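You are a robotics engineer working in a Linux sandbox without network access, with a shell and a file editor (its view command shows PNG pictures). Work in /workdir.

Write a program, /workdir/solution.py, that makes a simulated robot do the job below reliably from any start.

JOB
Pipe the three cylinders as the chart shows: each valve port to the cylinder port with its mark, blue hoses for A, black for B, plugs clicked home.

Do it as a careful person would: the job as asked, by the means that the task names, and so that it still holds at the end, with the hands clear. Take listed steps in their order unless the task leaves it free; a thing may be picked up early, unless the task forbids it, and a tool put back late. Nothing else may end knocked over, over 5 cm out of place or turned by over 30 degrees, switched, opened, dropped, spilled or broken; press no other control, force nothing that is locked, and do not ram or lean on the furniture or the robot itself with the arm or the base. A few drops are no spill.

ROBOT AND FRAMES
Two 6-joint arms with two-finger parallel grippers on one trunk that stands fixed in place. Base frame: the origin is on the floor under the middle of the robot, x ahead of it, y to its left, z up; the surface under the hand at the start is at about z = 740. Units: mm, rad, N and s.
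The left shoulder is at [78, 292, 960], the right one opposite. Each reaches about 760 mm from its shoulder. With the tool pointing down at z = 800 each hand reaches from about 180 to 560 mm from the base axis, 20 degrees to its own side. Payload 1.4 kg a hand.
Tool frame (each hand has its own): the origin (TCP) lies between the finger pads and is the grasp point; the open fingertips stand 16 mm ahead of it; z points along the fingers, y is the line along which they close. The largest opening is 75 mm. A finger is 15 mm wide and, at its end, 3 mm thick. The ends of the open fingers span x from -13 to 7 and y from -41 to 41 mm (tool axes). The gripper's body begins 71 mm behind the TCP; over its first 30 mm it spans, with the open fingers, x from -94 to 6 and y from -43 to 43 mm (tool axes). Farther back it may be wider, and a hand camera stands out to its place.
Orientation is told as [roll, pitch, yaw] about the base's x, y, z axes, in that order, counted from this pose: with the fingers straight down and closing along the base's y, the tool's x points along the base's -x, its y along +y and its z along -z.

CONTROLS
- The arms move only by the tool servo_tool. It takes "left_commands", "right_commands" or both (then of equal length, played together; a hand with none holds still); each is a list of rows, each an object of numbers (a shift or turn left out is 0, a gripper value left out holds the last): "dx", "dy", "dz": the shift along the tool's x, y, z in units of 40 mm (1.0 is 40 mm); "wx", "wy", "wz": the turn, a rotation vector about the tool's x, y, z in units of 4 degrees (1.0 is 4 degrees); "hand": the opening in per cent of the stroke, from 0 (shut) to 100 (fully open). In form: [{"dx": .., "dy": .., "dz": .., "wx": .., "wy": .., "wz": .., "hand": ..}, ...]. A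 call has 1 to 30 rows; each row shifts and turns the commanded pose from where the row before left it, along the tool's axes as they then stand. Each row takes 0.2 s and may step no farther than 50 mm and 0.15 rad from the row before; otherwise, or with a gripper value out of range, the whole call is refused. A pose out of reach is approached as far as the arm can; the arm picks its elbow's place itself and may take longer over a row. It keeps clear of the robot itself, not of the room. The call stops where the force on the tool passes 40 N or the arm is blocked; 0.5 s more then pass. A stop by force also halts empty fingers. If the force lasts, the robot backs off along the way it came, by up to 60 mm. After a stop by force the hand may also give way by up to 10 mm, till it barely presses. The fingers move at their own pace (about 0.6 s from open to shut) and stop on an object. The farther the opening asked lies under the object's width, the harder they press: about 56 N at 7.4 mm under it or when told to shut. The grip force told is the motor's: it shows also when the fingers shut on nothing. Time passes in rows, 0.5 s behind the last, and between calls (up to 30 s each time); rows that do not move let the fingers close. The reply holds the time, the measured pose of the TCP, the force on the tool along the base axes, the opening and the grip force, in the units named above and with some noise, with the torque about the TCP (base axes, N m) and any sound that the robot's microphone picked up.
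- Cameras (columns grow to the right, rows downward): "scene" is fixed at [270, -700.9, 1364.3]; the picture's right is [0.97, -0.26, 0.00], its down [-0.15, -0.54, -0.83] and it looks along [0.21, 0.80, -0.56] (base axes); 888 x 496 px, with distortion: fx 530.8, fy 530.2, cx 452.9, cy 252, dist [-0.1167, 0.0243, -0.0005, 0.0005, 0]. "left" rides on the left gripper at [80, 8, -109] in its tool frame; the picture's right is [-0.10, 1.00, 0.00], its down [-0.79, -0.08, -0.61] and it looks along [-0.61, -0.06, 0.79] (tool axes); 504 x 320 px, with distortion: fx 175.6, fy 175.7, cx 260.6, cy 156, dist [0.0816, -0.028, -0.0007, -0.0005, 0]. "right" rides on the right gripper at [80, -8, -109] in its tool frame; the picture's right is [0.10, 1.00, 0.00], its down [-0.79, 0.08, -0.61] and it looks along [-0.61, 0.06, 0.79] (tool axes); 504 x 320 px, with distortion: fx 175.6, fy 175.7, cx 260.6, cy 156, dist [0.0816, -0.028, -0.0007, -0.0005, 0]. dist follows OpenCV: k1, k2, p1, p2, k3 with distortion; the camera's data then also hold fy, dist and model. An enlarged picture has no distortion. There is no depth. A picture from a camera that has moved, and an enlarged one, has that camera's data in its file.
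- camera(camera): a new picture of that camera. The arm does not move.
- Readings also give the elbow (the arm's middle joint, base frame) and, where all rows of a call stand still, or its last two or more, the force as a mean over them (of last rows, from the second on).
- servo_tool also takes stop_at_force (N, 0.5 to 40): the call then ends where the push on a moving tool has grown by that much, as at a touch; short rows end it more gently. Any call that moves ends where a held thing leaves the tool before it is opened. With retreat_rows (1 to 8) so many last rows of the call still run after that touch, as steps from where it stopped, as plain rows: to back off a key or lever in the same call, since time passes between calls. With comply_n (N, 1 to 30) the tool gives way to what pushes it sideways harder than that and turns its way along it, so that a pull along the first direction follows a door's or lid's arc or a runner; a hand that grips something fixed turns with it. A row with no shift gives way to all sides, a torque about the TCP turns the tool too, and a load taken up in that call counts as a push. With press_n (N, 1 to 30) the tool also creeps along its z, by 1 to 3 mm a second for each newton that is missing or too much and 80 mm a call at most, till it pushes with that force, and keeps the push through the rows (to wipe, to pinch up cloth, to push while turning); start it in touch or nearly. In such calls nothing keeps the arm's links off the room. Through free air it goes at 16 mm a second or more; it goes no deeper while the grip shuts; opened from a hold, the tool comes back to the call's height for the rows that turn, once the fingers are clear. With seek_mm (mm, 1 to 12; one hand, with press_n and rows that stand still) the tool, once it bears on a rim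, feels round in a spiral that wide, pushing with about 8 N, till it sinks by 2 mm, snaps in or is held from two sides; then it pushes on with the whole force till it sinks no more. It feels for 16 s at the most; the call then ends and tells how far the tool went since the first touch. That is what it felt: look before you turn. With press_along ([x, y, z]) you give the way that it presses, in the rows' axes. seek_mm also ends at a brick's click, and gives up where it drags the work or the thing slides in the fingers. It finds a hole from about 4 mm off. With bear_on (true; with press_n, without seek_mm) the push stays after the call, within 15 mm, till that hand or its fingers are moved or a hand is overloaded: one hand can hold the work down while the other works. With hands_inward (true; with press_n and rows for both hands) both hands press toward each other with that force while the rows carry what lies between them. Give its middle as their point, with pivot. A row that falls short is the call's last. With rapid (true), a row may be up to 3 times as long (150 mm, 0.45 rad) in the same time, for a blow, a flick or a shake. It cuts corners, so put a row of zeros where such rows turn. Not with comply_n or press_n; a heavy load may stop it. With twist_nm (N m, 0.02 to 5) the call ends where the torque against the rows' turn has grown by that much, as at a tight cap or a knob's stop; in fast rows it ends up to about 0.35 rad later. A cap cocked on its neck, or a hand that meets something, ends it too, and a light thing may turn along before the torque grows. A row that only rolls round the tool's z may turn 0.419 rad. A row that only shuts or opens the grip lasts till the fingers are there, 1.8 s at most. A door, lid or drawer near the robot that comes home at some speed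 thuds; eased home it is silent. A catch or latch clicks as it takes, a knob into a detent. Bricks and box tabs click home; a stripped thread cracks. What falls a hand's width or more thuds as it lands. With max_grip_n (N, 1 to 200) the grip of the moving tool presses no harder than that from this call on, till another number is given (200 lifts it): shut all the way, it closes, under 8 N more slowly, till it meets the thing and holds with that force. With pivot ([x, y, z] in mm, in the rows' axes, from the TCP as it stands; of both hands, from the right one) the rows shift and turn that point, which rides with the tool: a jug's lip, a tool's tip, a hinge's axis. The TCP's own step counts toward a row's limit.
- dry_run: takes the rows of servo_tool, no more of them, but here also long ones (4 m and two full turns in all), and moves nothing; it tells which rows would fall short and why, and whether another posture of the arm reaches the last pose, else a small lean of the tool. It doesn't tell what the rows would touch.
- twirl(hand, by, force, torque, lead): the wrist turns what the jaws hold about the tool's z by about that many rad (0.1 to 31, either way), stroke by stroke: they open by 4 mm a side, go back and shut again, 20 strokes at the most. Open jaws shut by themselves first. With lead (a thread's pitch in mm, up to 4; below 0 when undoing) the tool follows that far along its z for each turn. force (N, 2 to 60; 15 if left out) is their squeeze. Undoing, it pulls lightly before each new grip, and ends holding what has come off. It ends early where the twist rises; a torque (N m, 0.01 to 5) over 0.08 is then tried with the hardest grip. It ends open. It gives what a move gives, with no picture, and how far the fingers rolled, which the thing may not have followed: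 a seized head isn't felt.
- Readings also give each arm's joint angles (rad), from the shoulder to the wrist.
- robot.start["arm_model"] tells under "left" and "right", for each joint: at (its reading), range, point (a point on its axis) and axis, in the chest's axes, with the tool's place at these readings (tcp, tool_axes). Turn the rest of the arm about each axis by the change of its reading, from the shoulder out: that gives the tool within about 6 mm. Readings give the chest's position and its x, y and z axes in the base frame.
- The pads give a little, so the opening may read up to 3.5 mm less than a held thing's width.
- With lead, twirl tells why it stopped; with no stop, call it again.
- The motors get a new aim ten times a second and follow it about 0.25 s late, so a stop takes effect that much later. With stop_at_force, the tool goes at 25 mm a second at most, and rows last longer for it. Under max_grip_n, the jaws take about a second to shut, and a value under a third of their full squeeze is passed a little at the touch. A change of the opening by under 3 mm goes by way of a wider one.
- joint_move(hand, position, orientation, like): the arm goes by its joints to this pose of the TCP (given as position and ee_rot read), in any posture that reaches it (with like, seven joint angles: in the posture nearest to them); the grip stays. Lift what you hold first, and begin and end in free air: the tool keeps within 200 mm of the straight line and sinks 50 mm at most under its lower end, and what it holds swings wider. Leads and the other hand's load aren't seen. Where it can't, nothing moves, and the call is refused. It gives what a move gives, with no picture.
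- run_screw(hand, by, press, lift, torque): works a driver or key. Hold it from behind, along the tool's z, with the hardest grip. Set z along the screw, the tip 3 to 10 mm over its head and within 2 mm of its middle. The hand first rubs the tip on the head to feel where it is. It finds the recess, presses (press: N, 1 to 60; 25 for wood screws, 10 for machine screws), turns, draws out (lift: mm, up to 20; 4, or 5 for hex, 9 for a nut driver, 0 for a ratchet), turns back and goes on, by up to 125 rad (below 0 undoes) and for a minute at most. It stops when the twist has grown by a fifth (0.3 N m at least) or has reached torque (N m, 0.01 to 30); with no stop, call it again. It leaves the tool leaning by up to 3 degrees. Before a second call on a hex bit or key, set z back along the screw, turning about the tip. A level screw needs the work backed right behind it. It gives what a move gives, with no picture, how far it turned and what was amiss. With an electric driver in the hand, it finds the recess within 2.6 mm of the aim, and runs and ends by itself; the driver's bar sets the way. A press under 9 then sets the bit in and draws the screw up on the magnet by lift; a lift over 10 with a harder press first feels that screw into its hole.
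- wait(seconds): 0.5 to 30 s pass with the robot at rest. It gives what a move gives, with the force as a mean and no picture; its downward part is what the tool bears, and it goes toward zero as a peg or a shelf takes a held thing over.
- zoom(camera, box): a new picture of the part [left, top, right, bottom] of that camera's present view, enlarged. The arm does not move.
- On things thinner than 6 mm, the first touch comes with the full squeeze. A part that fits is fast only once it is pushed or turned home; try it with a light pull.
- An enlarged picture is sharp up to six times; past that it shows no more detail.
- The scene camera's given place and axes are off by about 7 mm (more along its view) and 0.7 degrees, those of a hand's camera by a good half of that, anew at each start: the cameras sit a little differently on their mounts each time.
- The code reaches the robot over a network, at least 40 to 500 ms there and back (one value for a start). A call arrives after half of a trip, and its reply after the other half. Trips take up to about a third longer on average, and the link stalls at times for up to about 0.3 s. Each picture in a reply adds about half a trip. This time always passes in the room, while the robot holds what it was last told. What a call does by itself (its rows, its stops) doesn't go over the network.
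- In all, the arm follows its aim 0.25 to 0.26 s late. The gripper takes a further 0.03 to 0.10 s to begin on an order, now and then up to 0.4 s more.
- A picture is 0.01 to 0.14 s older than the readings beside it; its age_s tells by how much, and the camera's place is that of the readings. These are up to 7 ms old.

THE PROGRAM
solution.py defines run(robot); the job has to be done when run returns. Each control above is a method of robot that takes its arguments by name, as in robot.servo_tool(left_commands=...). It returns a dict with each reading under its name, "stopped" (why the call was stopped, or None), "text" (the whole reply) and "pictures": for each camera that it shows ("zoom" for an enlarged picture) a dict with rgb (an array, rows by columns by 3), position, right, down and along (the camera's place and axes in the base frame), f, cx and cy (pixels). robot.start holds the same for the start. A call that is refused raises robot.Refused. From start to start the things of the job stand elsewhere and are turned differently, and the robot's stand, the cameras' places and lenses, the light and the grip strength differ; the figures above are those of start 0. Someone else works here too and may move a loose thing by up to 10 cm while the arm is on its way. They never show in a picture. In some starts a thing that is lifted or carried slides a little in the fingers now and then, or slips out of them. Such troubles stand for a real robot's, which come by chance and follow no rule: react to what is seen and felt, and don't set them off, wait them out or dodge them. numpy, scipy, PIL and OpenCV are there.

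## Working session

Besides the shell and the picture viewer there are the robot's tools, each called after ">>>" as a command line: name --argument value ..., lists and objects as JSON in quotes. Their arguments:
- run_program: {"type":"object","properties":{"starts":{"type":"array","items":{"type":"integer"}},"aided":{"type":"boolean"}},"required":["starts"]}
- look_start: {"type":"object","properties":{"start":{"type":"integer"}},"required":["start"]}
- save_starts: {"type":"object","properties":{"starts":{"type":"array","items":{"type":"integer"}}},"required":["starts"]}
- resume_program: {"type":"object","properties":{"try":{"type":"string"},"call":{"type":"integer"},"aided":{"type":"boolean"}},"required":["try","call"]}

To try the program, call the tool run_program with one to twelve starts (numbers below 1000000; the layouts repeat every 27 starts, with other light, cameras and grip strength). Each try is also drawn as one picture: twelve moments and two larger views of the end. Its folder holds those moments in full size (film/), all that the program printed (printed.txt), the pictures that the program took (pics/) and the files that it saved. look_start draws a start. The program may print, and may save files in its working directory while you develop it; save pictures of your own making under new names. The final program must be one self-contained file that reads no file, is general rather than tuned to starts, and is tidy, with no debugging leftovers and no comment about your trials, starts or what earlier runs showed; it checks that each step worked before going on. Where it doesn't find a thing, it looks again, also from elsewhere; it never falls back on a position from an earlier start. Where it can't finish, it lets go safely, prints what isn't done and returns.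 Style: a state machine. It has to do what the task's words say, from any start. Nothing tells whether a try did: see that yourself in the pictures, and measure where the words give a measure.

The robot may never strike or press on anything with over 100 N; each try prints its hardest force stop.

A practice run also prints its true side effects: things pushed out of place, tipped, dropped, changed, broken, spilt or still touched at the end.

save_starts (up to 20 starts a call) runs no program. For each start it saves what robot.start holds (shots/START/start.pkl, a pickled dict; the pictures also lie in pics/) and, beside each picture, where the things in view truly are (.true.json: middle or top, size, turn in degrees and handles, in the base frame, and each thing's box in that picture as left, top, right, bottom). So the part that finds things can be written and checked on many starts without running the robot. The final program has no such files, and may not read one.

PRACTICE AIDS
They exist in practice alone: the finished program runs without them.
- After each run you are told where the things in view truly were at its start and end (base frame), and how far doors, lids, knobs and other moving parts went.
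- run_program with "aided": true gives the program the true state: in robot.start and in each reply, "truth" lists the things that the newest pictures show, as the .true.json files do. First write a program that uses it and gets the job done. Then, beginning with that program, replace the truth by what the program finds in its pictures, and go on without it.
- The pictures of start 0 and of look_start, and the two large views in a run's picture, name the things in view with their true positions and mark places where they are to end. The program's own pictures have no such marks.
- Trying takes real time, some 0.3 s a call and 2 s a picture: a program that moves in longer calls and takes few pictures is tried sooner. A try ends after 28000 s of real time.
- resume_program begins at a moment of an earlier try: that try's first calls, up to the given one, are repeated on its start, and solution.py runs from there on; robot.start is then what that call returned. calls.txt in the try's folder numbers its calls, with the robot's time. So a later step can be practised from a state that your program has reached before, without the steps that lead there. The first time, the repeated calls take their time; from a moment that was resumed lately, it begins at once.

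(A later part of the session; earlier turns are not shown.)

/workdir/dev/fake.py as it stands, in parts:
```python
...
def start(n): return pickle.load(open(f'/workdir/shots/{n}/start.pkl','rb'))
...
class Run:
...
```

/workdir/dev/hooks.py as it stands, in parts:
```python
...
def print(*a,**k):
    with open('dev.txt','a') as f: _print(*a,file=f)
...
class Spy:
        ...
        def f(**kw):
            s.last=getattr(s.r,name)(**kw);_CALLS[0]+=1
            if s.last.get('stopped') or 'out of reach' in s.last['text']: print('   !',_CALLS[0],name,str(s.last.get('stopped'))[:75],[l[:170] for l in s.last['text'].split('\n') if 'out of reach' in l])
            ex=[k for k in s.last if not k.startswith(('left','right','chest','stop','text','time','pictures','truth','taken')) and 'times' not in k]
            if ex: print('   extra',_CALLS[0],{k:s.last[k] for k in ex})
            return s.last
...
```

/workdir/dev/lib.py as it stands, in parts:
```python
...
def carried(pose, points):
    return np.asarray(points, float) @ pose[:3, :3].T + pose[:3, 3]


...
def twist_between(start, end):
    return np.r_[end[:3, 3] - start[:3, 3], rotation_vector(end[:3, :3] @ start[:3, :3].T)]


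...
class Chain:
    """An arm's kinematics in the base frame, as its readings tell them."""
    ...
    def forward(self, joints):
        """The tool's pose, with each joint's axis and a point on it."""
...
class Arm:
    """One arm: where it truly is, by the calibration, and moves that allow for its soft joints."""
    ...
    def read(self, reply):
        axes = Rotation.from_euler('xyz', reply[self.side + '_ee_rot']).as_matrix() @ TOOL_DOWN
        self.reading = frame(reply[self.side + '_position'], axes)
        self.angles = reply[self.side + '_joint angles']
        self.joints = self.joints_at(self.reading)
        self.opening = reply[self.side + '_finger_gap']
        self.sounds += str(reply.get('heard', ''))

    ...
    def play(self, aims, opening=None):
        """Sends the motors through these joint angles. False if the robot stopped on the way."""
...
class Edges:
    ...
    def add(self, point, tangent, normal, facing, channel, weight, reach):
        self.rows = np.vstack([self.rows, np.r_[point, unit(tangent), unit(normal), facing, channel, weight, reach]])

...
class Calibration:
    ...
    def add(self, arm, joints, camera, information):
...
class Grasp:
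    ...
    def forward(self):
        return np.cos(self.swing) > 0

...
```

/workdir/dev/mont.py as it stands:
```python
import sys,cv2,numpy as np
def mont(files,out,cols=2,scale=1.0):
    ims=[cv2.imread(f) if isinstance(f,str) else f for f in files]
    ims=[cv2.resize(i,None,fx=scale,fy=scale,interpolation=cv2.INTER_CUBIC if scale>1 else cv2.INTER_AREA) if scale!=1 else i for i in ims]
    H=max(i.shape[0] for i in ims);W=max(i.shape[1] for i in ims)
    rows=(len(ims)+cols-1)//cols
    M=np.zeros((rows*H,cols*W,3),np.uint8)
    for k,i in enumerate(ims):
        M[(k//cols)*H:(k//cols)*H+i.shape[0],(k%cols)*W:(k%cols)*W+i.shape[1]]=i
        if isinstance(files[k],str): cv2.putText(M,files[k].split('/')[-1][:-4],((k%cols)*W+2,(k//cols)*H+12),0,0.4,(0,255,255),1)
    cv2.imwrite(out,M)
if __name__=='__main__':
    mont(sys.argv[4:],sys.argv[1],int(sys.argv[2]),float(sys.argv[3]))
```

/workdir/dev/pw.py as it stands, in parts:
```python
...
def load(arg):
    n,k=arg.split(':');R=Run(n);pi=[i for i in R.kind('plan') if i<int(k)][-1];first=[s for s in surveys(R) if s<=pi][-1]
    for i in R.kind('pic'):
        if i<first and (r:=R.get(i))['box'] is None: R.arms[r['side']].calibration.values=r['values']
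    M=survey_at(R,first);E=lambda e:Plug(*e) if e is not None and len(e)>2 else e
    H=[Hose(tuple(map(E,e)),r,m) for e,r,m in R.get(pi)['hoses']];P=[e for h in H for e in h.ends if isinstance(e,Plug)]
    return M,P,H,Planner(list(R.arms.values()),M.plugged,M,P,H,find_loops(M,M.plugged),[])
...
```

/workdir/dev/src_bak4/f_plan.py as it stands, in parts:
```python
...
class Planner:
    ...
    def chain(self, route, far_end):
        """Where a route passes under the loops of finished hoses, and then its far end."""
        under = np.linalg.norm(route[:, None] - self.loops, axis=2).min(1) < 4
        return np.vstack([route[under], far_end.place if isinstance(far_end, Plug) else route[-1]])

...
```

View /workdir/runs/034_start28/film.png

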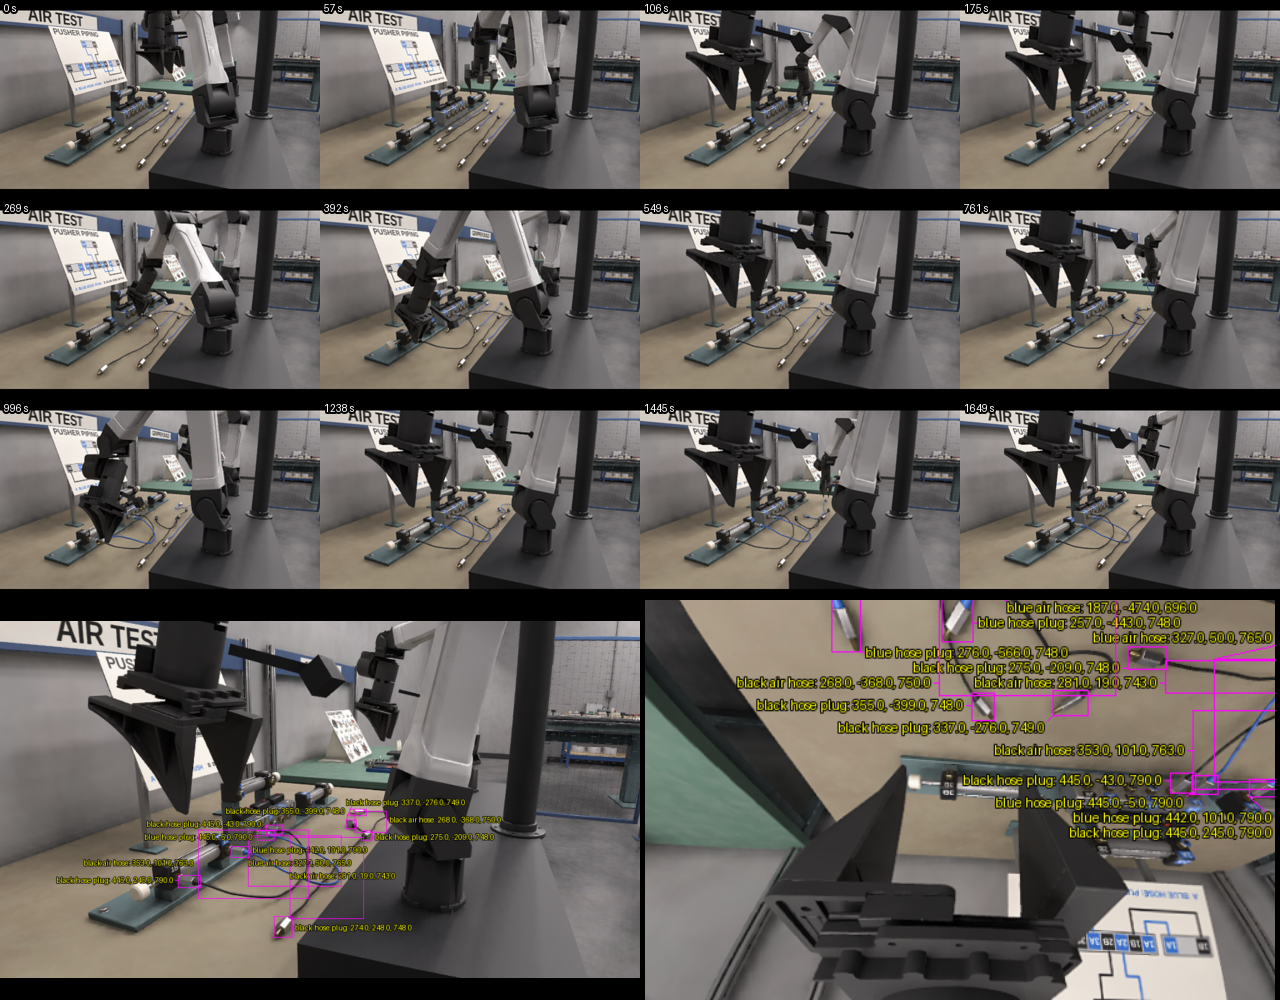

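```bash
cd /workdir/runs/034_start28; sed -n '60,68p' calls.txt | cut -c1-400; grep -n -A3 -B3 "^hoist" dev.txt | head -12 | cut -c1-300; cd ../../dev; cat > t54.py <<'E'
from fake import *
import sys
for run in ('034_start28','034_start26','034_start33','034_start29'):
    R=Run(run);M=pickle.load(open(R.dir+'/moves.pkl','rb'));print(run,R.rb.start['pictures']['scene']['position'],R.rb.start['chest position'])
    n=0
    for k,m in enumerate(M):
        a=R.arms[m['side']];f=lambda q:a.chain.forward(q)[0][:3,3]
        d=f(m['q'])-f(m['aims'][-1])
        if m['by']=='move' and m['side']=='right' and f(m['q'])[2]>1080 and f(m['q'])[2]>f(m['q0'])[2]+30 and n<5:
            n+=1;print(' ',m['call'],m['ok'],len(m['aims']),'at',f(m['q']).round(),'d',d.round(),'q',np.degrees(m['q']).round(),'step',np.degrees(m['aims'][-1]-m['aims'][-2]).round(1),'dq',np.degrees(m['q']-m['aims'][-1]).round(1))
E
python3 t54.py | cut -c1-220
```

```text
60 115.7 s servo_tool
61 117.2 s servo_tool
62 118.6 s servo_tool
63 120.1 s servo_tool
64 122.0 s servo_tool
65 123.0 s joint_move
66 124.8 s servo_tool
67 126.5 s servo_tool
68 127.9 s servo_tool
23-   steer 1 [-0.1 -0.9 -0.1]
24-   gap 15.9
25-   ! 64 servo_tool stopped in row 4 (right hand): the arm was blocked; the commanded pose is n []
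26:hoist: the right arm did not get there: stopped in row 4 (right hand): the arm was blocked; the commanded pose is now the measured one
27-recover call 64 pic 54
28-   loc 54 survey right (364, 0.91) [-1.6 -0.1  0.5  0.1  0.2  0. ]
29-   fit count 62 0.48 [ 0.   3.2 -4.8  0.4  1.1  0.8] blu(-30,-329,-90|0.78)
--
152-   steer 4 [-0.1  0.9 -0.5]
153-   gap 14.9
154-   ! 229 servo_tool stopped in row 4 (right hand): the arm was blocked; the commanded pose is n []
155:hoist: the right arm did not get there: stopped in row 4 (right hand): the arm was blocked; the commanded pose is now the measured one
034_start28 [  14.3  737.3 1073.6] [-0.1, 0.1, 959.8]
  63 True 4 at [ 302. -574. 1093.] d [ 1.  1. -2.] q [-31. -24. 135. -11. 137.  19.] step [-1.6 -1.8  0.6 -4.  -1.8 -4.3] dq [ 0.3  0.6 -1.1  2.2  0.7  1.2]
  64 False 4 at [ 283. -599. 1165.] d [  2.  -1. -13.] q [-39. -28. 135. -25. 126.   6.] step [-2.2 -0.6 -1.5 -3.  -3.2 -2.5] dq [0.2 0.8 0.3 1.7 0.6 0.6]
  227 True 4 at [ 305. -581. 1084.] d [ 0.  5. -7.] q [-31. -21. 133.  -8. 140.  24.] step [-0.9 -2.9  1.3 -4.  -1.2 -4.4] dq [ 1.2  0.4 -0.7  3.2  1.8  2.1]
  228 True 4 at [ 275. -591. 1157.] d [-1.  2. -6.] q [-37. -30. 136. -22. 131.   8.] step [-1.7 -1.8  0.4 -2.9 -2.9 -3. ] dq [ 1.1  0.2 -0.8  3.1  2.6  1. ]
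  229 False 4 at [ 251. -596. 1229.] d [  3.   0. -17.] q [-45. -35. 136. -32. 116.  -1.] step [-2.5 -0.7 -0.4 -2.1 -4.2 -1.1] dq [ 1.6  0.1  1.1  1.6  2.7 -0.6]
034_start26 [  -7.5 -843.7 1064.3] [-0.1, 0.0, 960.2]
  65 True 4 at [ 415. -583. 1093.] d [ 2.  1. -8.] q [-24.  -3. 121. -20. 135.  11.] step [-1.3 -1.5  1.1 -4.5 -3.5 -3.7] dq [ 0.4  1.2 -1.2  2.7  1.4  1.8]
  66 True 4 at [ 412. -603. 1158.] d [ -1.  -1. -24.] q [-31.  -7. 122. -32. 118.   1.] step [-1.9 -0.6 -2.  -2.4 -4.6 -1.4] dq [0.3 0.7 1.2 2.2 2.  1.1]
  67 True 4 at [ 416. -625. 1213.] d [ -3.   0. -19.] q [-39.  -6. 119. -40.  99.  -1.] step [-2.2  0.6 -1.5 -1.9 -4.9  1.7] dq [ 0.7 -0.8  1.8  2.3  2.4 -0.8]
  165 True 4 at [ 411. -577. 1105.] d [-0.  0. -9.] q [-25.  -6. 123. -22. 131.   6.] step [-2.  -0.5 -0.  -3.4 -3.7 -2.7] dq [ 0.4  0.9 -0.8  2.6  1.7  1.6]
  166 True 4 at [ 414. -618. 1148.] d [ -6.   3. -20.] q [-34.  -5. 122. -33. 114.  -0.] step [-2.3  0.5 -1.1 -2.2 -4.3 -0.9] dq [ 0.4 -0.8  1.9  2.7  1.7  0.9]
034_start33 [ 118.4 -936.1 1112.5] [-0.0, -0.0, 959.8]
  69 True 4 at [ 355. -590. 1101.] d [ 1. -1. -7.] q [-31. -15. 131. -20. 126.   4.] step [-1.2 -1.3  0.4 -3.2 -2.9 -2.6] dq [ 0.3  0.9 -0.9  2.3  1.3  1.4]
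  70 True 4 at [ 352. -605. 1160.] d [  1.  -2. -30.] q [-37. -18. 131. -31. 113.  -3.] step [-1.7 -0.4 -0.5 -2.4 -3.7 -1.1] dq [0.3 1.1 1.7 1.9 1.5 0.9]
  71 True 4 at [ 352. -623. 1224.] d [ -2.  -0. -18.] q [-44. -17. 127. -40.  98.  -4.] step [-1.9  0.7 -1.4 -2.3 -3.9  1.6] dq [ 0.6 -0.7  1.4  2.7  1.9 -0.8]
  177 True 4 at [ 351. -586. 1107.] d [ 0.  0. -8.] q [-28. -15. 130. -22. 135.   5.] step [-2.  -0.8  0.3 -4.  -3.8 -3.4] dq [ 0.5  1.  -0.8  2.5  1.7  1.5]
  178 True 4 at [ 351. -621. 1160.] d [ -6.   3. -16.] q [-38. -15. 129. -33. 117.  -3.] step [-2.4  2.4 -0.9 -2.3 -4.7 -1.1] dq [ 0.3 -0.9  1.3  2.7  1.8  1.2]
034_start29 [  22.9 -883.  1107.8] [-0.0, 0.0, 960.0]
  64 True 4 at [ 363. -588. 1121.] d [ 2. -1. -8.] q [-29. -14. 129. -24. 132.   8.] step [-2.1 -0.7  0.1 -3.5 -3.8 -2.9] dq [ 0.4  1.3 -1.1  2.1  1.7  1.5]
  65 True 4 at [ 355. -625. 1171.] d [ -7.   1. -15.] q [-39. -14. 128. -34. 115.   1.] step [-2.5  1.3 -0.9 -2.2 -4.5 -0.9] dq [ 0.2 -0.8  1.6  1.8  1.9  0.9]
  66 True 4 at [ 350. -662. 1231.] d [ -5.  -2. -15.] q [-49. -10. 121. -42.  97.   1.] step [-2.5  1.4 -2.  -2.1 -4.3  0.4] dq [ 0.2 -0.9  1.4  2.3  2.  -0.9]
  156 True 4 at [ 338. -590. 1108.] d [ 1. -1. -8.] q [-33. -19. 133. -20. 126.   9.] step [-1.4 -1.4  0.4 -3.1 -2.9 -2.7] dq [ 0.2  1.  -0.8  2.   1.1  1.3]
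  157 True 4 at [ 329. -606. 1169.] d [ -0.  -2. -26.] q [-40. -22. 133. -30. 112.   2.] step [-2.  -0.4 -0.5 -2.3 -3.8 -1.1] dq [0.2 0.8 1.4 2.2 1.5 1. ]
```

```bash
cd /workdir/dev; cat > t55.py <<'E'
from fake import *
R=Run('034_start28');M=pickle.load(open(R.dir+'/moves.pkl','rb'));a=R.arms['right']
m=[x for x in M if x['call'] in (63,64)]
src=open('lib.py').read()+'''
def run(robot):
    model=%r
    robot.start['arm_model']=model
    a=Arm.__new__(Arm);a.robot=robot;a.side='right';a.sounds='';a.chain=Chain(model['right'],np.array(%r));a.read(robot.start)
    a.aim=a.chain.forward(np.array(%r))[0];aims=np.array(%r)
    st=robot.servo_tool
    class W:
        def servo_tool(s,**k):
            r=st(**k);print(r['text'][:900].split('left')[0],r['right_position'],r['right_force'],r['right_moment'],r['right_elbow'],np.degrees(r['right_joint angles']).round(1),[l for l in r['text'].split('\\n') if 'block' in l]);return r
    a.robot=W();print(a.play(aims))
    for k in range(3):
        aims=aims+np.radians([-4,0,-3,-4,-8,0]);print(a.play(np.linspace(a.joints,aims[-1],5)[1:]))
'''%(R.rb.start['arm_model'],list(R.rb.start['chest position']),m[0]['aims'][-1].tolist(),m[1]['aims'].tolist())
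open('/workdir/solution.py','w').write(src)
E
python3 t55.py; grep -h "blocked" ../runs/03[34]*/dev.txt | sed 's/.*the arm was/the arm was/' | cut -c1-60 | sort | uniq -c
```

```text
     10 the arm was blocked (hand on something outs []
      1 the arm was blocked (hand on something outsi []
     85 the arm was blocked; the commanded pose is  []
     69 the arm was blocked; the commanded pose is n []
     10 the arm was blocked; the commanded pose is now the measured 
```

>>> resume_program --try "034_start28" --call 63

```text
start 28: the program ran to its end; ended at 127 s after 4 calls; force stops 0; side effects: pp black hose3 b is still touched; picture: runs/035_start28/film.png
truly, at the start (base frame, mm): blue air hose middle [255.0, -138.0, 743.0]; blue hose plug middle [257.0, 90.0, 748.0], turned -1.0 degrees; blue hose plug middle [253.0, -367.0, 748.0], turned 179.0 degrees; black air hose middle [286.0, 19.0, 743.0]; black hose plug middle [274.0, 248.0, 748.0], turned 3.0 degrees; black hose plug middle [298.0, -209.0, 748.0], turned -177.0 degrees; blue air hose middle [346.0, -244.0, 743.0]; blue hose plug middle [336.0, -16.0, 748.0], turned 3.0 degrees; blue hose plug middle [358.0, -472.0, 748.0], turned -177.0 degrees; black air hose middle [369.0, -47.0, 743.0]; black hose plug middle [380.0, 181.0, 748.0], turned -3.0 degrees; black hose plug middle [359.0, -275.0, 748.0], turned 179.0 degrees; blue air hose middle [438.0, -198.0, 743.0]; blue hose plug middle [440.0, 30.0, 748.0], turned 0.0 degrees; blue hose plug middle [437.0, -427.0, 748.0], turned 180.0 degrees; black air hose middle [421.0, -83.0, 743.0]
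truly, at the end (base frame, mm): blue air hose middle [255.0, -138.0, 743.0]; blue hose plug middle [257.0, 90.0, 748.0], turned -1.0 degrees; blue hose plug middle [253.0, -367.0, 748.0], turned 179.0 degrees; black air hose middle [286.0, 19.0, 743.0]; black hose plug middle [274.0, 248.0, 748.0], turned 3.0 degrees; black hose plug middle [298.0, -209.0, 748.0], turned -177.0 degrees; blue air hose middle [346.0, -244.0, 743.0]; blue hose plug middle [336.0, -16.0, 748.0], turned 3.0 degrees; blue hose plug middle [357.0, -472.0, 748.0], turned -177.0 degrees; black air hose middle [369.0, -47.0, 743.0]; black hose plug middle [380.0, 181.0, 748.0], turned -3.0 degrees; black hose plug middle [358.0, -276.0, 748.0], turned 176.0 degrees; blue air hose middle [438.0, -198.0, 743.0]; blue hose plug middle [440.0, 30.0, 748.0], turned 0.0 degrees; blue hose plug middle [437.0, -427.0, 748.0], turned 180.0 degrees; black air hose middle [324.0, -623.0, 1007.0]
time: 120.9
 [282.1, -598.4, 1165.6] [0.2, 1.2, -0.7] [-0.1, -0.01, 0.03] [-24.6, -235.9, 1192.7] [-38.5 -28.7   0.  135.4 -24.9 126.5   5.9] ['stopped in row 4 (right hand): the arm was blocked; the commanded pose is now the measured one']
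False
time: 122.8
 [281.1, -605.7, 1198.2] [0.3, 0.7, -2.1] [-0.07, 0.0, -0.04] [-20.7, -225.5, 1190.2] [-42.6 -29.2   0.  133.8 -28.5 118.6   5.8] ['stopped in row 4 (right hand): the arm was blocked; the commanded pose is now the measured one']
False
time: 124.8
 [281.2, -610.7, 1241.1] [0.6, 0.9, -1.8] [-0.05, 0.02, 0.02] [-14.2, -224.2, 1192.1] [-46.  -28.5   0.  130.2 -32.4 111.3   5.7] ['stopped in row 4 (right hand): the arm was blocked; the commanded pose is now the measured one']
False
time: 126.7
 [275.5, -610.3, 1283.0] [0.1, 1.7, -1.3] [-0.1, -0.02, 0.02] [-8.7, -216.6, 1189.5] [-50.2 -28.4   0.  127.6 -36.7 103.1   5.5] ['stopped in row 4 (right hand): the arm was blocked; the commanded pose is now the measured one']
False
```

```bash
cd /workdir/dev; grep -A1 "held back" ../runs/034_start27/dev.txt ../runs/034_start30/dev.txt -h | grep "recover call" | awk '{print $3}' | tr '\n' ' '; cat > t56.py <<'E'
from fake import *
import sys
R=Run(sys.argv[1]);M=pickle.load(open(R.dir+'/moves.pkl','rb'))
for c in map(int,sys.argv[2:]):
    print()
    for m in M:
        if c-3<=m['call']<c:
            a=R.arms[m['side']];f=lambda q:a.chain.forward(q)[0][:3,3]
            print(m['call'],m['by'],m['ok'],m['known'],len(m['aims']),'at',f(m['q']).round(),'d',(f(m['q'])-f(m['aims'][-1])).round(),'q',np.degrees(m['q']).round(),'dq',np.degrees(m['q']-m['aims'][-1]).round(1),'droop',np.degrees(m['droop']).round(1))
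E
python3 t56.py 034_start27 $(grep -A1 "left arm did not get there: held back" ../runs/034_start27/dev.txt -h | grep "recover call" | awk '{print $3}' | head -3) | cut -c1-220
```

```text
312 342 369 372 409 729 733 697 
309 move True True 4 at [ 371.  491. 1001.] d [-13. -12. -18.] q [-11.  -2. 119.  28. 151.  55.] dq [1.3 0.7 0.3 7.8 0.2 5.6] droop [-2.1 -1.3 -1.1 -2.7  1.6 -3. ]
310 move True True 4 at [ 363.  523. 1068.] d [-15.  -8. -18.] q [-16. -14. 128.  -2. 149.  24.] dq [ 1.4 -0.5  1.1  5.9  3.8  2.7] droop [-2.1 -1.3 -1.1 -2.7  1.6 -3. ]
311 move True True 4 at [ 361.  553. 1136.] d [ -9.  -7. -19.] q [-22. -19. 131. -24. 137.   3.] dq [ 1.7 -0.7  1.2  4.2  4.3  0. ] droop [-2.1 -1.3 -1.1 -2.7  1.6 -3. ]

340 move True True 8 at [356. 403. 772.] d [-25.  -7.  -6.] q [-15.  20. 135.   5. 104.  28.] dq [ 0.6 -1.3  3.3  1.4  1.6  1.4] droop [-0.5 -0.3  0.5 -1.3  1.3 -1.4]
341 move True True 6 at [353. 400. 769.] d [-30.  -6. -10.] q [-15.  20. 135.   5. 103.  28.] dq [ 0.4 -1.4  4.8 -0.2  2.   1.5] droop [-0.5 -0.   0.5 -0.9  0.1 -1.4]

406 move True False 4 at [ 408.  525. 1067.] d [-1. -2. -8.] q [-15.  -6. 120.   0. 146.  29.] dq [ 0.5  1.1 -1.1  3.6  1.3  2.6] droop [-1.1 -0.7 -2.5 -1.5  0.1 -2.7]
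407 move True False 4 at [ 399.  544. 1142.] d [ 3. -0. -6.] q [-20. -14. 126. -24. 135.   7.] dq [ 0.6  1.2 -1.1  2.   1.6  1.2] droop [-1.1 -0.7 -2.5 -1.5  0.1 -2.7]
408 move True False 4 at [ 384.  561. 1214.] d [  2.   2. -24.] q [-28. -19. 127. -36. 118.  -3.] dq [0.8 0.7 1.3 1.8 2.8 0.7] droop [-1.1 -0.7 -2.5 -1.5  0.1 -2.7]
```

```bash
cd /workdir/dev; cat > t57.py <<'E'
from fake import *
import sys
R=Run(sys.argv[1]);M=pickle.load(open(R.dir+'/moves.pkl','rb'))
for m in M:
    if m['side']==sys.argv[2] and int(sys.argv[3])<=m['call']<int(sys.argv[4]):
        a=R.arms[m['side']];f=lambda q:a.chain.forward(q)[0][:3,3]
        tw=twist_between(a.chain.forward(m['aims'][-1])[0],a.chain.forward(m['q'])[0])*[1,1,1,57,57,57]
        print(m['call'],m['by'],int(m['ok']),int(m['known']),len(m['aims']),f(m['q']).round(),'d',tw.round(),'q',np.degrees(m['q']).round(),'dq',np.degrees(m['q']-m['aims'][-1]).round(1))
E
python3 t57.py 034_start27 left 0 305 | sed 's/\. / /g;s/\.\]/]/g;s/  */ /g' | cut -c1-150
```

```text
2 move 1 1 12 [242 421 991] d [-6 -4 -3 -0 2 0] q [-33 -15 114 69 82 -33] dq [ 0.6 -0.5 0.8 0.9 0.9 0.7]
22 move 1 1 14 [410 138 971] d [-1 1 1 -1 -0 -1] q [ 26 13 93 52 100 25] dq [-0.3 -1 1.2 -0.9 -0.6 -0.6]
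25 move 1 1 10 [431 329 893] d [ 2 -0 7 0 -1 1] q [ -5 7 121 21 88 -5] dq [ 0.3 -0.6 -0.8 0.9 0.8 0.6]
28 move 1 1 10 [388 351 905] d [-1 -4 -1 -1 -1 -2] q [ -5 4 118 38 109 46] dq [ 0.3 -0.9 1.2 -1.2 -0.9 -1.1]
31 move 1 1 22 [367 123 916] d [ 1 5 -1 0 -1 1] q [ 26 4 118 32 72 -36] dq [-0.4 -0.8 1.2 -1 0.9 0.8]
34 move 1 1 14 [456 93 877] d [-1 1 3 -1 -0 -0] q [ 31 25 101 25 105 26] dq [-0.4 -1.2 1.3 -1 -0.9 -0.5]
37 move 1 1 11 [ 289 58 1018] d [ 3 3 -7 1 -0 -0] q [44 14 79 80 96 48] dq [-0.2 0.7 0.8 -0.6 0.9 -0.4]
48 move 1 1 15 [255 429 989] d [-7 -5 -3 -0 2 0] q [-33 -13 113 66 83 -34] dq [ 0.7 -0.4 0.8 1.1 1.1 0.9]
97 move 1 1 16 [ 290 19 1019] d [ 3 3 2 -0 -1 -0] q [48 21 70 82 96 52] dq [-0.5 -0.5 0.3 -0.4 0.2 -0.6]
107 move 1 1 16 [252 427 990] d [-8 -6 -4 -0 2 0] q [-33 -14 114 66 82 -34] dq [ 0.5 -0.5 1 1.2 0.8 0.9]
122 move 1 1 16 [ 285 14 1018] d [-1 -1 1 -0 1 0] q [48 22 69 83 95 53] dq [-0.1 0.3 -0.5 0.4 -0.7 0.2]
139 move 1 1 16 [246 425 988] d [-14 -9 -6 -0 3 1] q [-33 -15 115 67 83 -34] dq [ 1 -1.1 1.8 1.8 1.7 1.4]
171 move 1 1 16 [ 288 11 1016] d [-1 -2 -1 -0 1 1] q [48 22 69 82 94 53] dq [-0.3 0.7 -0.5 0.6 -1.3 0.4]
187 move 1 1 16 [243 424 988] d [-19 -11 -7 -1 4 1] q [-33 -16 115 67 83 -33] dq [ 1 -1.4 2.3 2.5 2.3 1.9]
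234 move 1 1 16 [ 289 7 1017] d [-1 -2 -1 -0 1 1] q [48 22 69 82 93 53] dq [-0.2 0.7 -0.6 0.6 -1.2 0.8]
247 move 1 1 16 [246 423 989] d [-18 -12 -7 -1 4 1] q [-33 -16 115 67 82 -34] dq [ 1.3 -1.5 2.2 2.5 2.3 2.1]
280 move 1 1 16 [ 288 6 1016] d [-1 -3 -2 -1 2 1] q [48 23 68 82 92 53] dq [-0.5 1.4 -1.4 1.2 -2 1 ]
294 move 1 1 17 [356 208 841] d [-18 -14 -3 -2 3 1] q [ 24 21 112 57 116 112] dq [ 2.1 0.2 0.2 2.9 -3 2.5]
297 move 1 1 8 [363 213 776] d [-19 -13 -3 -1 3 2] q [ 24 30 117 43 118 112] dq [ 2.2 0.1 0.3 3.4 -2.8 4.3]
298 move 1 1 3 [366 214 778] d [-28 -11 -7 -1 4 2] q [ 24 30 117 42 119 112] dq [ 2.4 0.1 1.6 3.7 -2.7 4.5]
299 move 1 1 3 [369 216 778] d [-29 -10 -8 -1 4 2] q [ 23 30 117 42 119 111] dq [ 2.4 0 2.1 3.3 -2.6 4.4]
300 move 1 1 3 [370 217 778] d [-21 -8 -7 -0 2 1] q [ 23 30 116 42 119 111] dq [ 2.2 -0.1 2.3 1.4 -1.2 4.1]
301 move 1 1 3 [370 210 779] d [-22 -9 -8 -1 2 2] q [ 24 30 116 42 119 111] dq [ 1.8 0.1 1.8 1.9 -2.6 4.1]
302 move 1 1 5 [370 216 759] d [-21 -13 3 -0 3 1] q [ 23 33 117 39 119 111] dq [ 2.8 -0.7 0.3 4.6 -1.5 4 ]
303 push 1 1 4 [368 216 759] d [-20 -9 6 0 3 0] q [ 23 33 117 39 119 111] dq [ 2.3 -1.1 0.2 5.1 -1.2 3 ]
304 move 1 1 5 [375 217 828] d [-20 -10 -20 -1 4 1] q [ 23 24 112 52 119 111] dq [ 2 2.2 1.9 0.5 -2.1 2.9]
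```

```bash
cd /workdir/dev; grep -E "^(PLAN|HOME|[a-z_]+: |   ! .*reach)" ../runs/034_start30/dev.txt | cut -c1-250 | sed 's/|[01]\.[0-9]*//g; s/did not get there//; s/; the commanded.*//' | tail -19; cat > t58.py <<'E'
from fake import *
import sys
for run,calls in (('034_start30',(705,706,803,804)),('033_start23',(767,768))):
  R=Run(run);M=pickle.load(open(R.dir+'/moves.pkl','rb'))
  for m in M:
    if m['call'] in calls:
        a=R.arms[m['side']]
        for q in (m['aims'][-1],m['q']):
            P=a.chain.forward(q)[0];print(run,m['call'],np.degrees(q).round(),P[:3,3].round(),*carried(P,[(0,0,-110),(80,0,-109),(-94,0,-85)]).round())
E
python3 t58.py| sed 's/\. / /g;s/\.\]/]/g;s/  */ /g'
```

```text
HOME v2A tries 0 n 9
PLAN 0s left blu(-171,393,91) sw 0 ln 0 t 30 gc 0.0 -> c2A None c 0  pic 319
HOME c2A tries 0 n 10
PLAN 15s left bla(-57,269,77) sw 0 ln 0 t 30 gc 0.0 -> DRAG bla(-120,308,92) c 3 land bla(-120,308,92) pic 344
PLAN 10s right bla(-99,-27,-92) sw 180 ln 0 t 30 gc 0.0 -> DRAG bla(-160,21,-103) c 2 land bla(-160,21,-103) pic 363
PLAN 2s left bla(-178,-23,-100) sw 0 ln 0 t 30 gc 1.1 -> v2B bla(-110,-30,-35) c 19  pic 376
PLAN 5s right bla(-104,-31,-41) sw 0 ln 0 t 30 gc 3.0 -> v2B None c 11 land bla(-180,-384,-90) pic 391
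hoist: the right arm : held back
   ! 706 servo_tool None ["right hand out of reach, approached as far as the arm can: row 2 (row 2: the arm would meet the robot's body; short by 16.0 mm and 0.017 rad)"]
PLAN 3s right bla(-185,25,2) sw 12 ln 0 t 6 gc 3.0 -> v2B bla(-160,-30,-35) c 25  pic 404
PLAN 3s right bla(-159,-35,-34) sw 0 ln 0 t 30 gc 0.0 -> v2B None c 12 land bla(-160,-384,-90) pic 417
HOME v2B tries 0 n 11
PLAN 0s right bla(-165,-357,-49) sw 0 ln 0 t 30 gc 1.5 -> c2B None c 1  pic 442
   ! 804 servo_tool None ["right hand out of reach, approached as far as the arm can: row 6 (row 6: the arm would meet the robot's body; short by 3.0 mm and 0.0 rad)"]
pick: the right arm : out of reach
PLAN 1s right bla(-165,-357,-49) sw 12 ln 0 t 30 gc 5.2 -> c2B None c 5  pic 455
pick: the fingers shut to 19 mm, not on the plug alone
PLAN 0s right bla(-168,-362,-60) sw -12 ln -0 t 30 gc 7.3 -> c2B None c 7  pic 468
HOME c2B tries 0 n 12
034_start30 705 [ 50 24 118 35 119 87] [307 -71 803] [264 -40 899] [209 2 860] [338 -98 923]
034_start30 705 [ 51 25 118 40 117 92] [287 -73 801] [251 -39 899] [196 6 862] [ 324 -100 919]
034_start30 706 [ 49 31 123 23 122 85] [315 -88 755] [268 -53 848] [214 -13 804] [ 342 -109 877]
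034_start30 706 [ 52 25 118 40 117 92] [285 -72 800] [249 -38 898] [194 7 861] [322 -98 918]
034_start30 804 [-23 7 158 -12 97 18] [ 286 -404 768] [ 245 -372 865] [ 194 -324 827] [ 315 -435 887]
034_start30 804 [-22 3 154 -0 95 21] [ 286 -392 786] [ 249 -366 886] [ 198 -314 853] [ 318 -433 901]
033_start23 767 [ 12 -14 150 26 111 39] [ 276 -291 845] [ 236 -258 942] [ 175 -223 904] [ 318 -307 963]
033_start23 767 [ 11 -13 149 25 110 38] [ 283 -289 846] [ 242 -258 943] [ 181 -223 906] [ 324 -307 965]
033_start23 768 [ 11 5 158 -0 110 39] [ 271 -291 767] [ 234 -259 865] [ 172 -224 830] [ 316 -307 884]
033_start23 768 [ 11 -5 154 14 111 39] [ 275 -290 805] [ 238 -258 903] [ 176 -223 867] [ 320 -307 922]
```

```bash
cd /workdir/dev; python3 t57.py 034_start30 right 684 700 | sed 's/\. / /g;s/\.\]/]/g;s/  */ /g' | cut -c1-150; cat > t59.py <<'E'
from fake import *
Q=[]
for d in sorted(glob.glob('/workdir/runs/03[34]*')):
    Q+=[(m['q'],d[-11:],m['call']) for m in pickle.load(open(d+'/moves.pkl','rb'))]
Q.sort(key=lambda x:-x[0][2]);seen=set()
for q,d,c in Q[:150]:
    if (d,c//20) not in seen: seen.add((d,c//20));print(np.degrees(q).round(),d,c)
R=Run('034_start30');print(np.degrees(R.arms['right'].chain.low),np.degrees(R.arms['right'].chain.high))
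E
python3 t59.py | cut -c1-150 | (head -8; tail -1)
```

```text
684 move 1 1 3 [354 -79 777] d [-20 4 -5 0 2 -2] q [ 43 33 111 33 119 85] dq [ 1.8 0.3 0.3 3.4 -1.4 5.1]
685 move 1 1 3 [360 -77 778] d [-23 6 -8 1 4 -2] q [ 43 33 111 32 119 85] dq [ 1.6 1 -0.7 4.9 -2.9 5.1]
686 move 1 1 5 [356 -77 756] d [-16 5 3 0 2 -3] q [ 44 37 112 28 119 85] dq [ 1.5 -0.2 -1.3 5.5 -1.6 5 ]
687 push 1 1 4 [356 -77 755] d [-13 7 7 0 2 -2] q [ 44 37 112 28 120 85] dq [ 1.5 -0.7 -1.5 5.3 -1.3 3.9]
688 move 1 1 5 [362 -79 827] d [-17 1 -21 -1 3 -2] q [ 43 27 107 41 119 84] dq [ 1.3 2.8 0.6 1.7 -1.2 4.6]
689 move 1 1 4 [360 -81 845] d [-19 -2 -22 -1 4 -2] q [ 43 25 105 46 119 84] dq [ 0.8 2.9 0.4 2.7 -2 4 ]
690 move 1 1 5 [ 348 -148 868] d [-17 13 -12 1 4 -1] q [ 38 17 113 51 125 90] dq [ 1.8 2.8 -1.8 4.2 -3.5 3.9]
691 move 1 1 4 [ 337 -215 892] d [-16 12 -9 1 4 -1] q [ 33 8 120 55 132 93] dq [ 2.1 2.3 -1.6 5.1 -3.3 4.5]
692 move 1 1 4 [ 323 -284 911] d [-16 11 -12 2 3 -2] q [ 25 1 125 58 138 94] dq [ 2 2.5 -1 5.9 -3.2 6.9]
693 move 1 1 4 [ 314 -350 936] d [-19 10 -10 2 4 -2] q [ 15 -6 129 57 145 91] dq [ 2.1 2 -1 8.7 -2.1 7.6]
694 move 1 1 4 [ 300 -386 998] d [-16 11 -10 2 3 -2] q [ 12 -20 131 54 156 78] dq [ 2.7 3.3 -3.3 15.3 -0.7 14 ]
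695 move 1 1 4 [ 286 -422 1057] d [-17 9 -9 2 3 -2] q [ 6 -39 139 28 158 41] dq [ 3.3 0.6 -3.3 15.8 3.8 11.3]
696 move 1 1 4 [ 272 -462 1119] d [-18 4 -9 1 3 -3] q [ -6 -51 145 -3 148 6] dq [ 3 -2 -0.9 7.6 6.4 1.7]
697 ease 1 1 1 [ 261 -458 1112] d [-8 5 -6 -0 3 -1] q [ -4 -53 146 1 151 5] dq [ 2.3 -1.3 0.2 3.7 2.9 -0.8]
698 move 1 1 4 [ 253 -408 1072] d [-10 10 -9 0 4 -1] q [ 15 -45 137 42 166 40] dq [ 4.6 4.6 -5.1 19.9 3.8 15.9]
699 move 1 1 4 [ 254 -359 1033] d [-17 3 -4 -2 4 -2] q [ 30 -25 130 83 163 91] dq [ 3.7 7.2 -3.2 19.8 0.3 19.9]
[-14. -48. 161. -47.  90.   1.] 034_start31 267
[-27. -53. 161. -44.  91.   3.] 034_start33 422
[ -8. -42. 161. -56. 121. -14.] 034_start27 866
[-27. -52. 161. -45.  89.   1.] 034_start28 403
[-15. -52. 161. -45.  89.  -2.] 033_start21 263
[  4. -46. 160. -44.  90.  -1.] 033_start23 475
[-23. -47. 160. -49.  92.   1.] 034_start33 291
[-24. -46. 159. -49.  89.   1.] 034_start28 114
```

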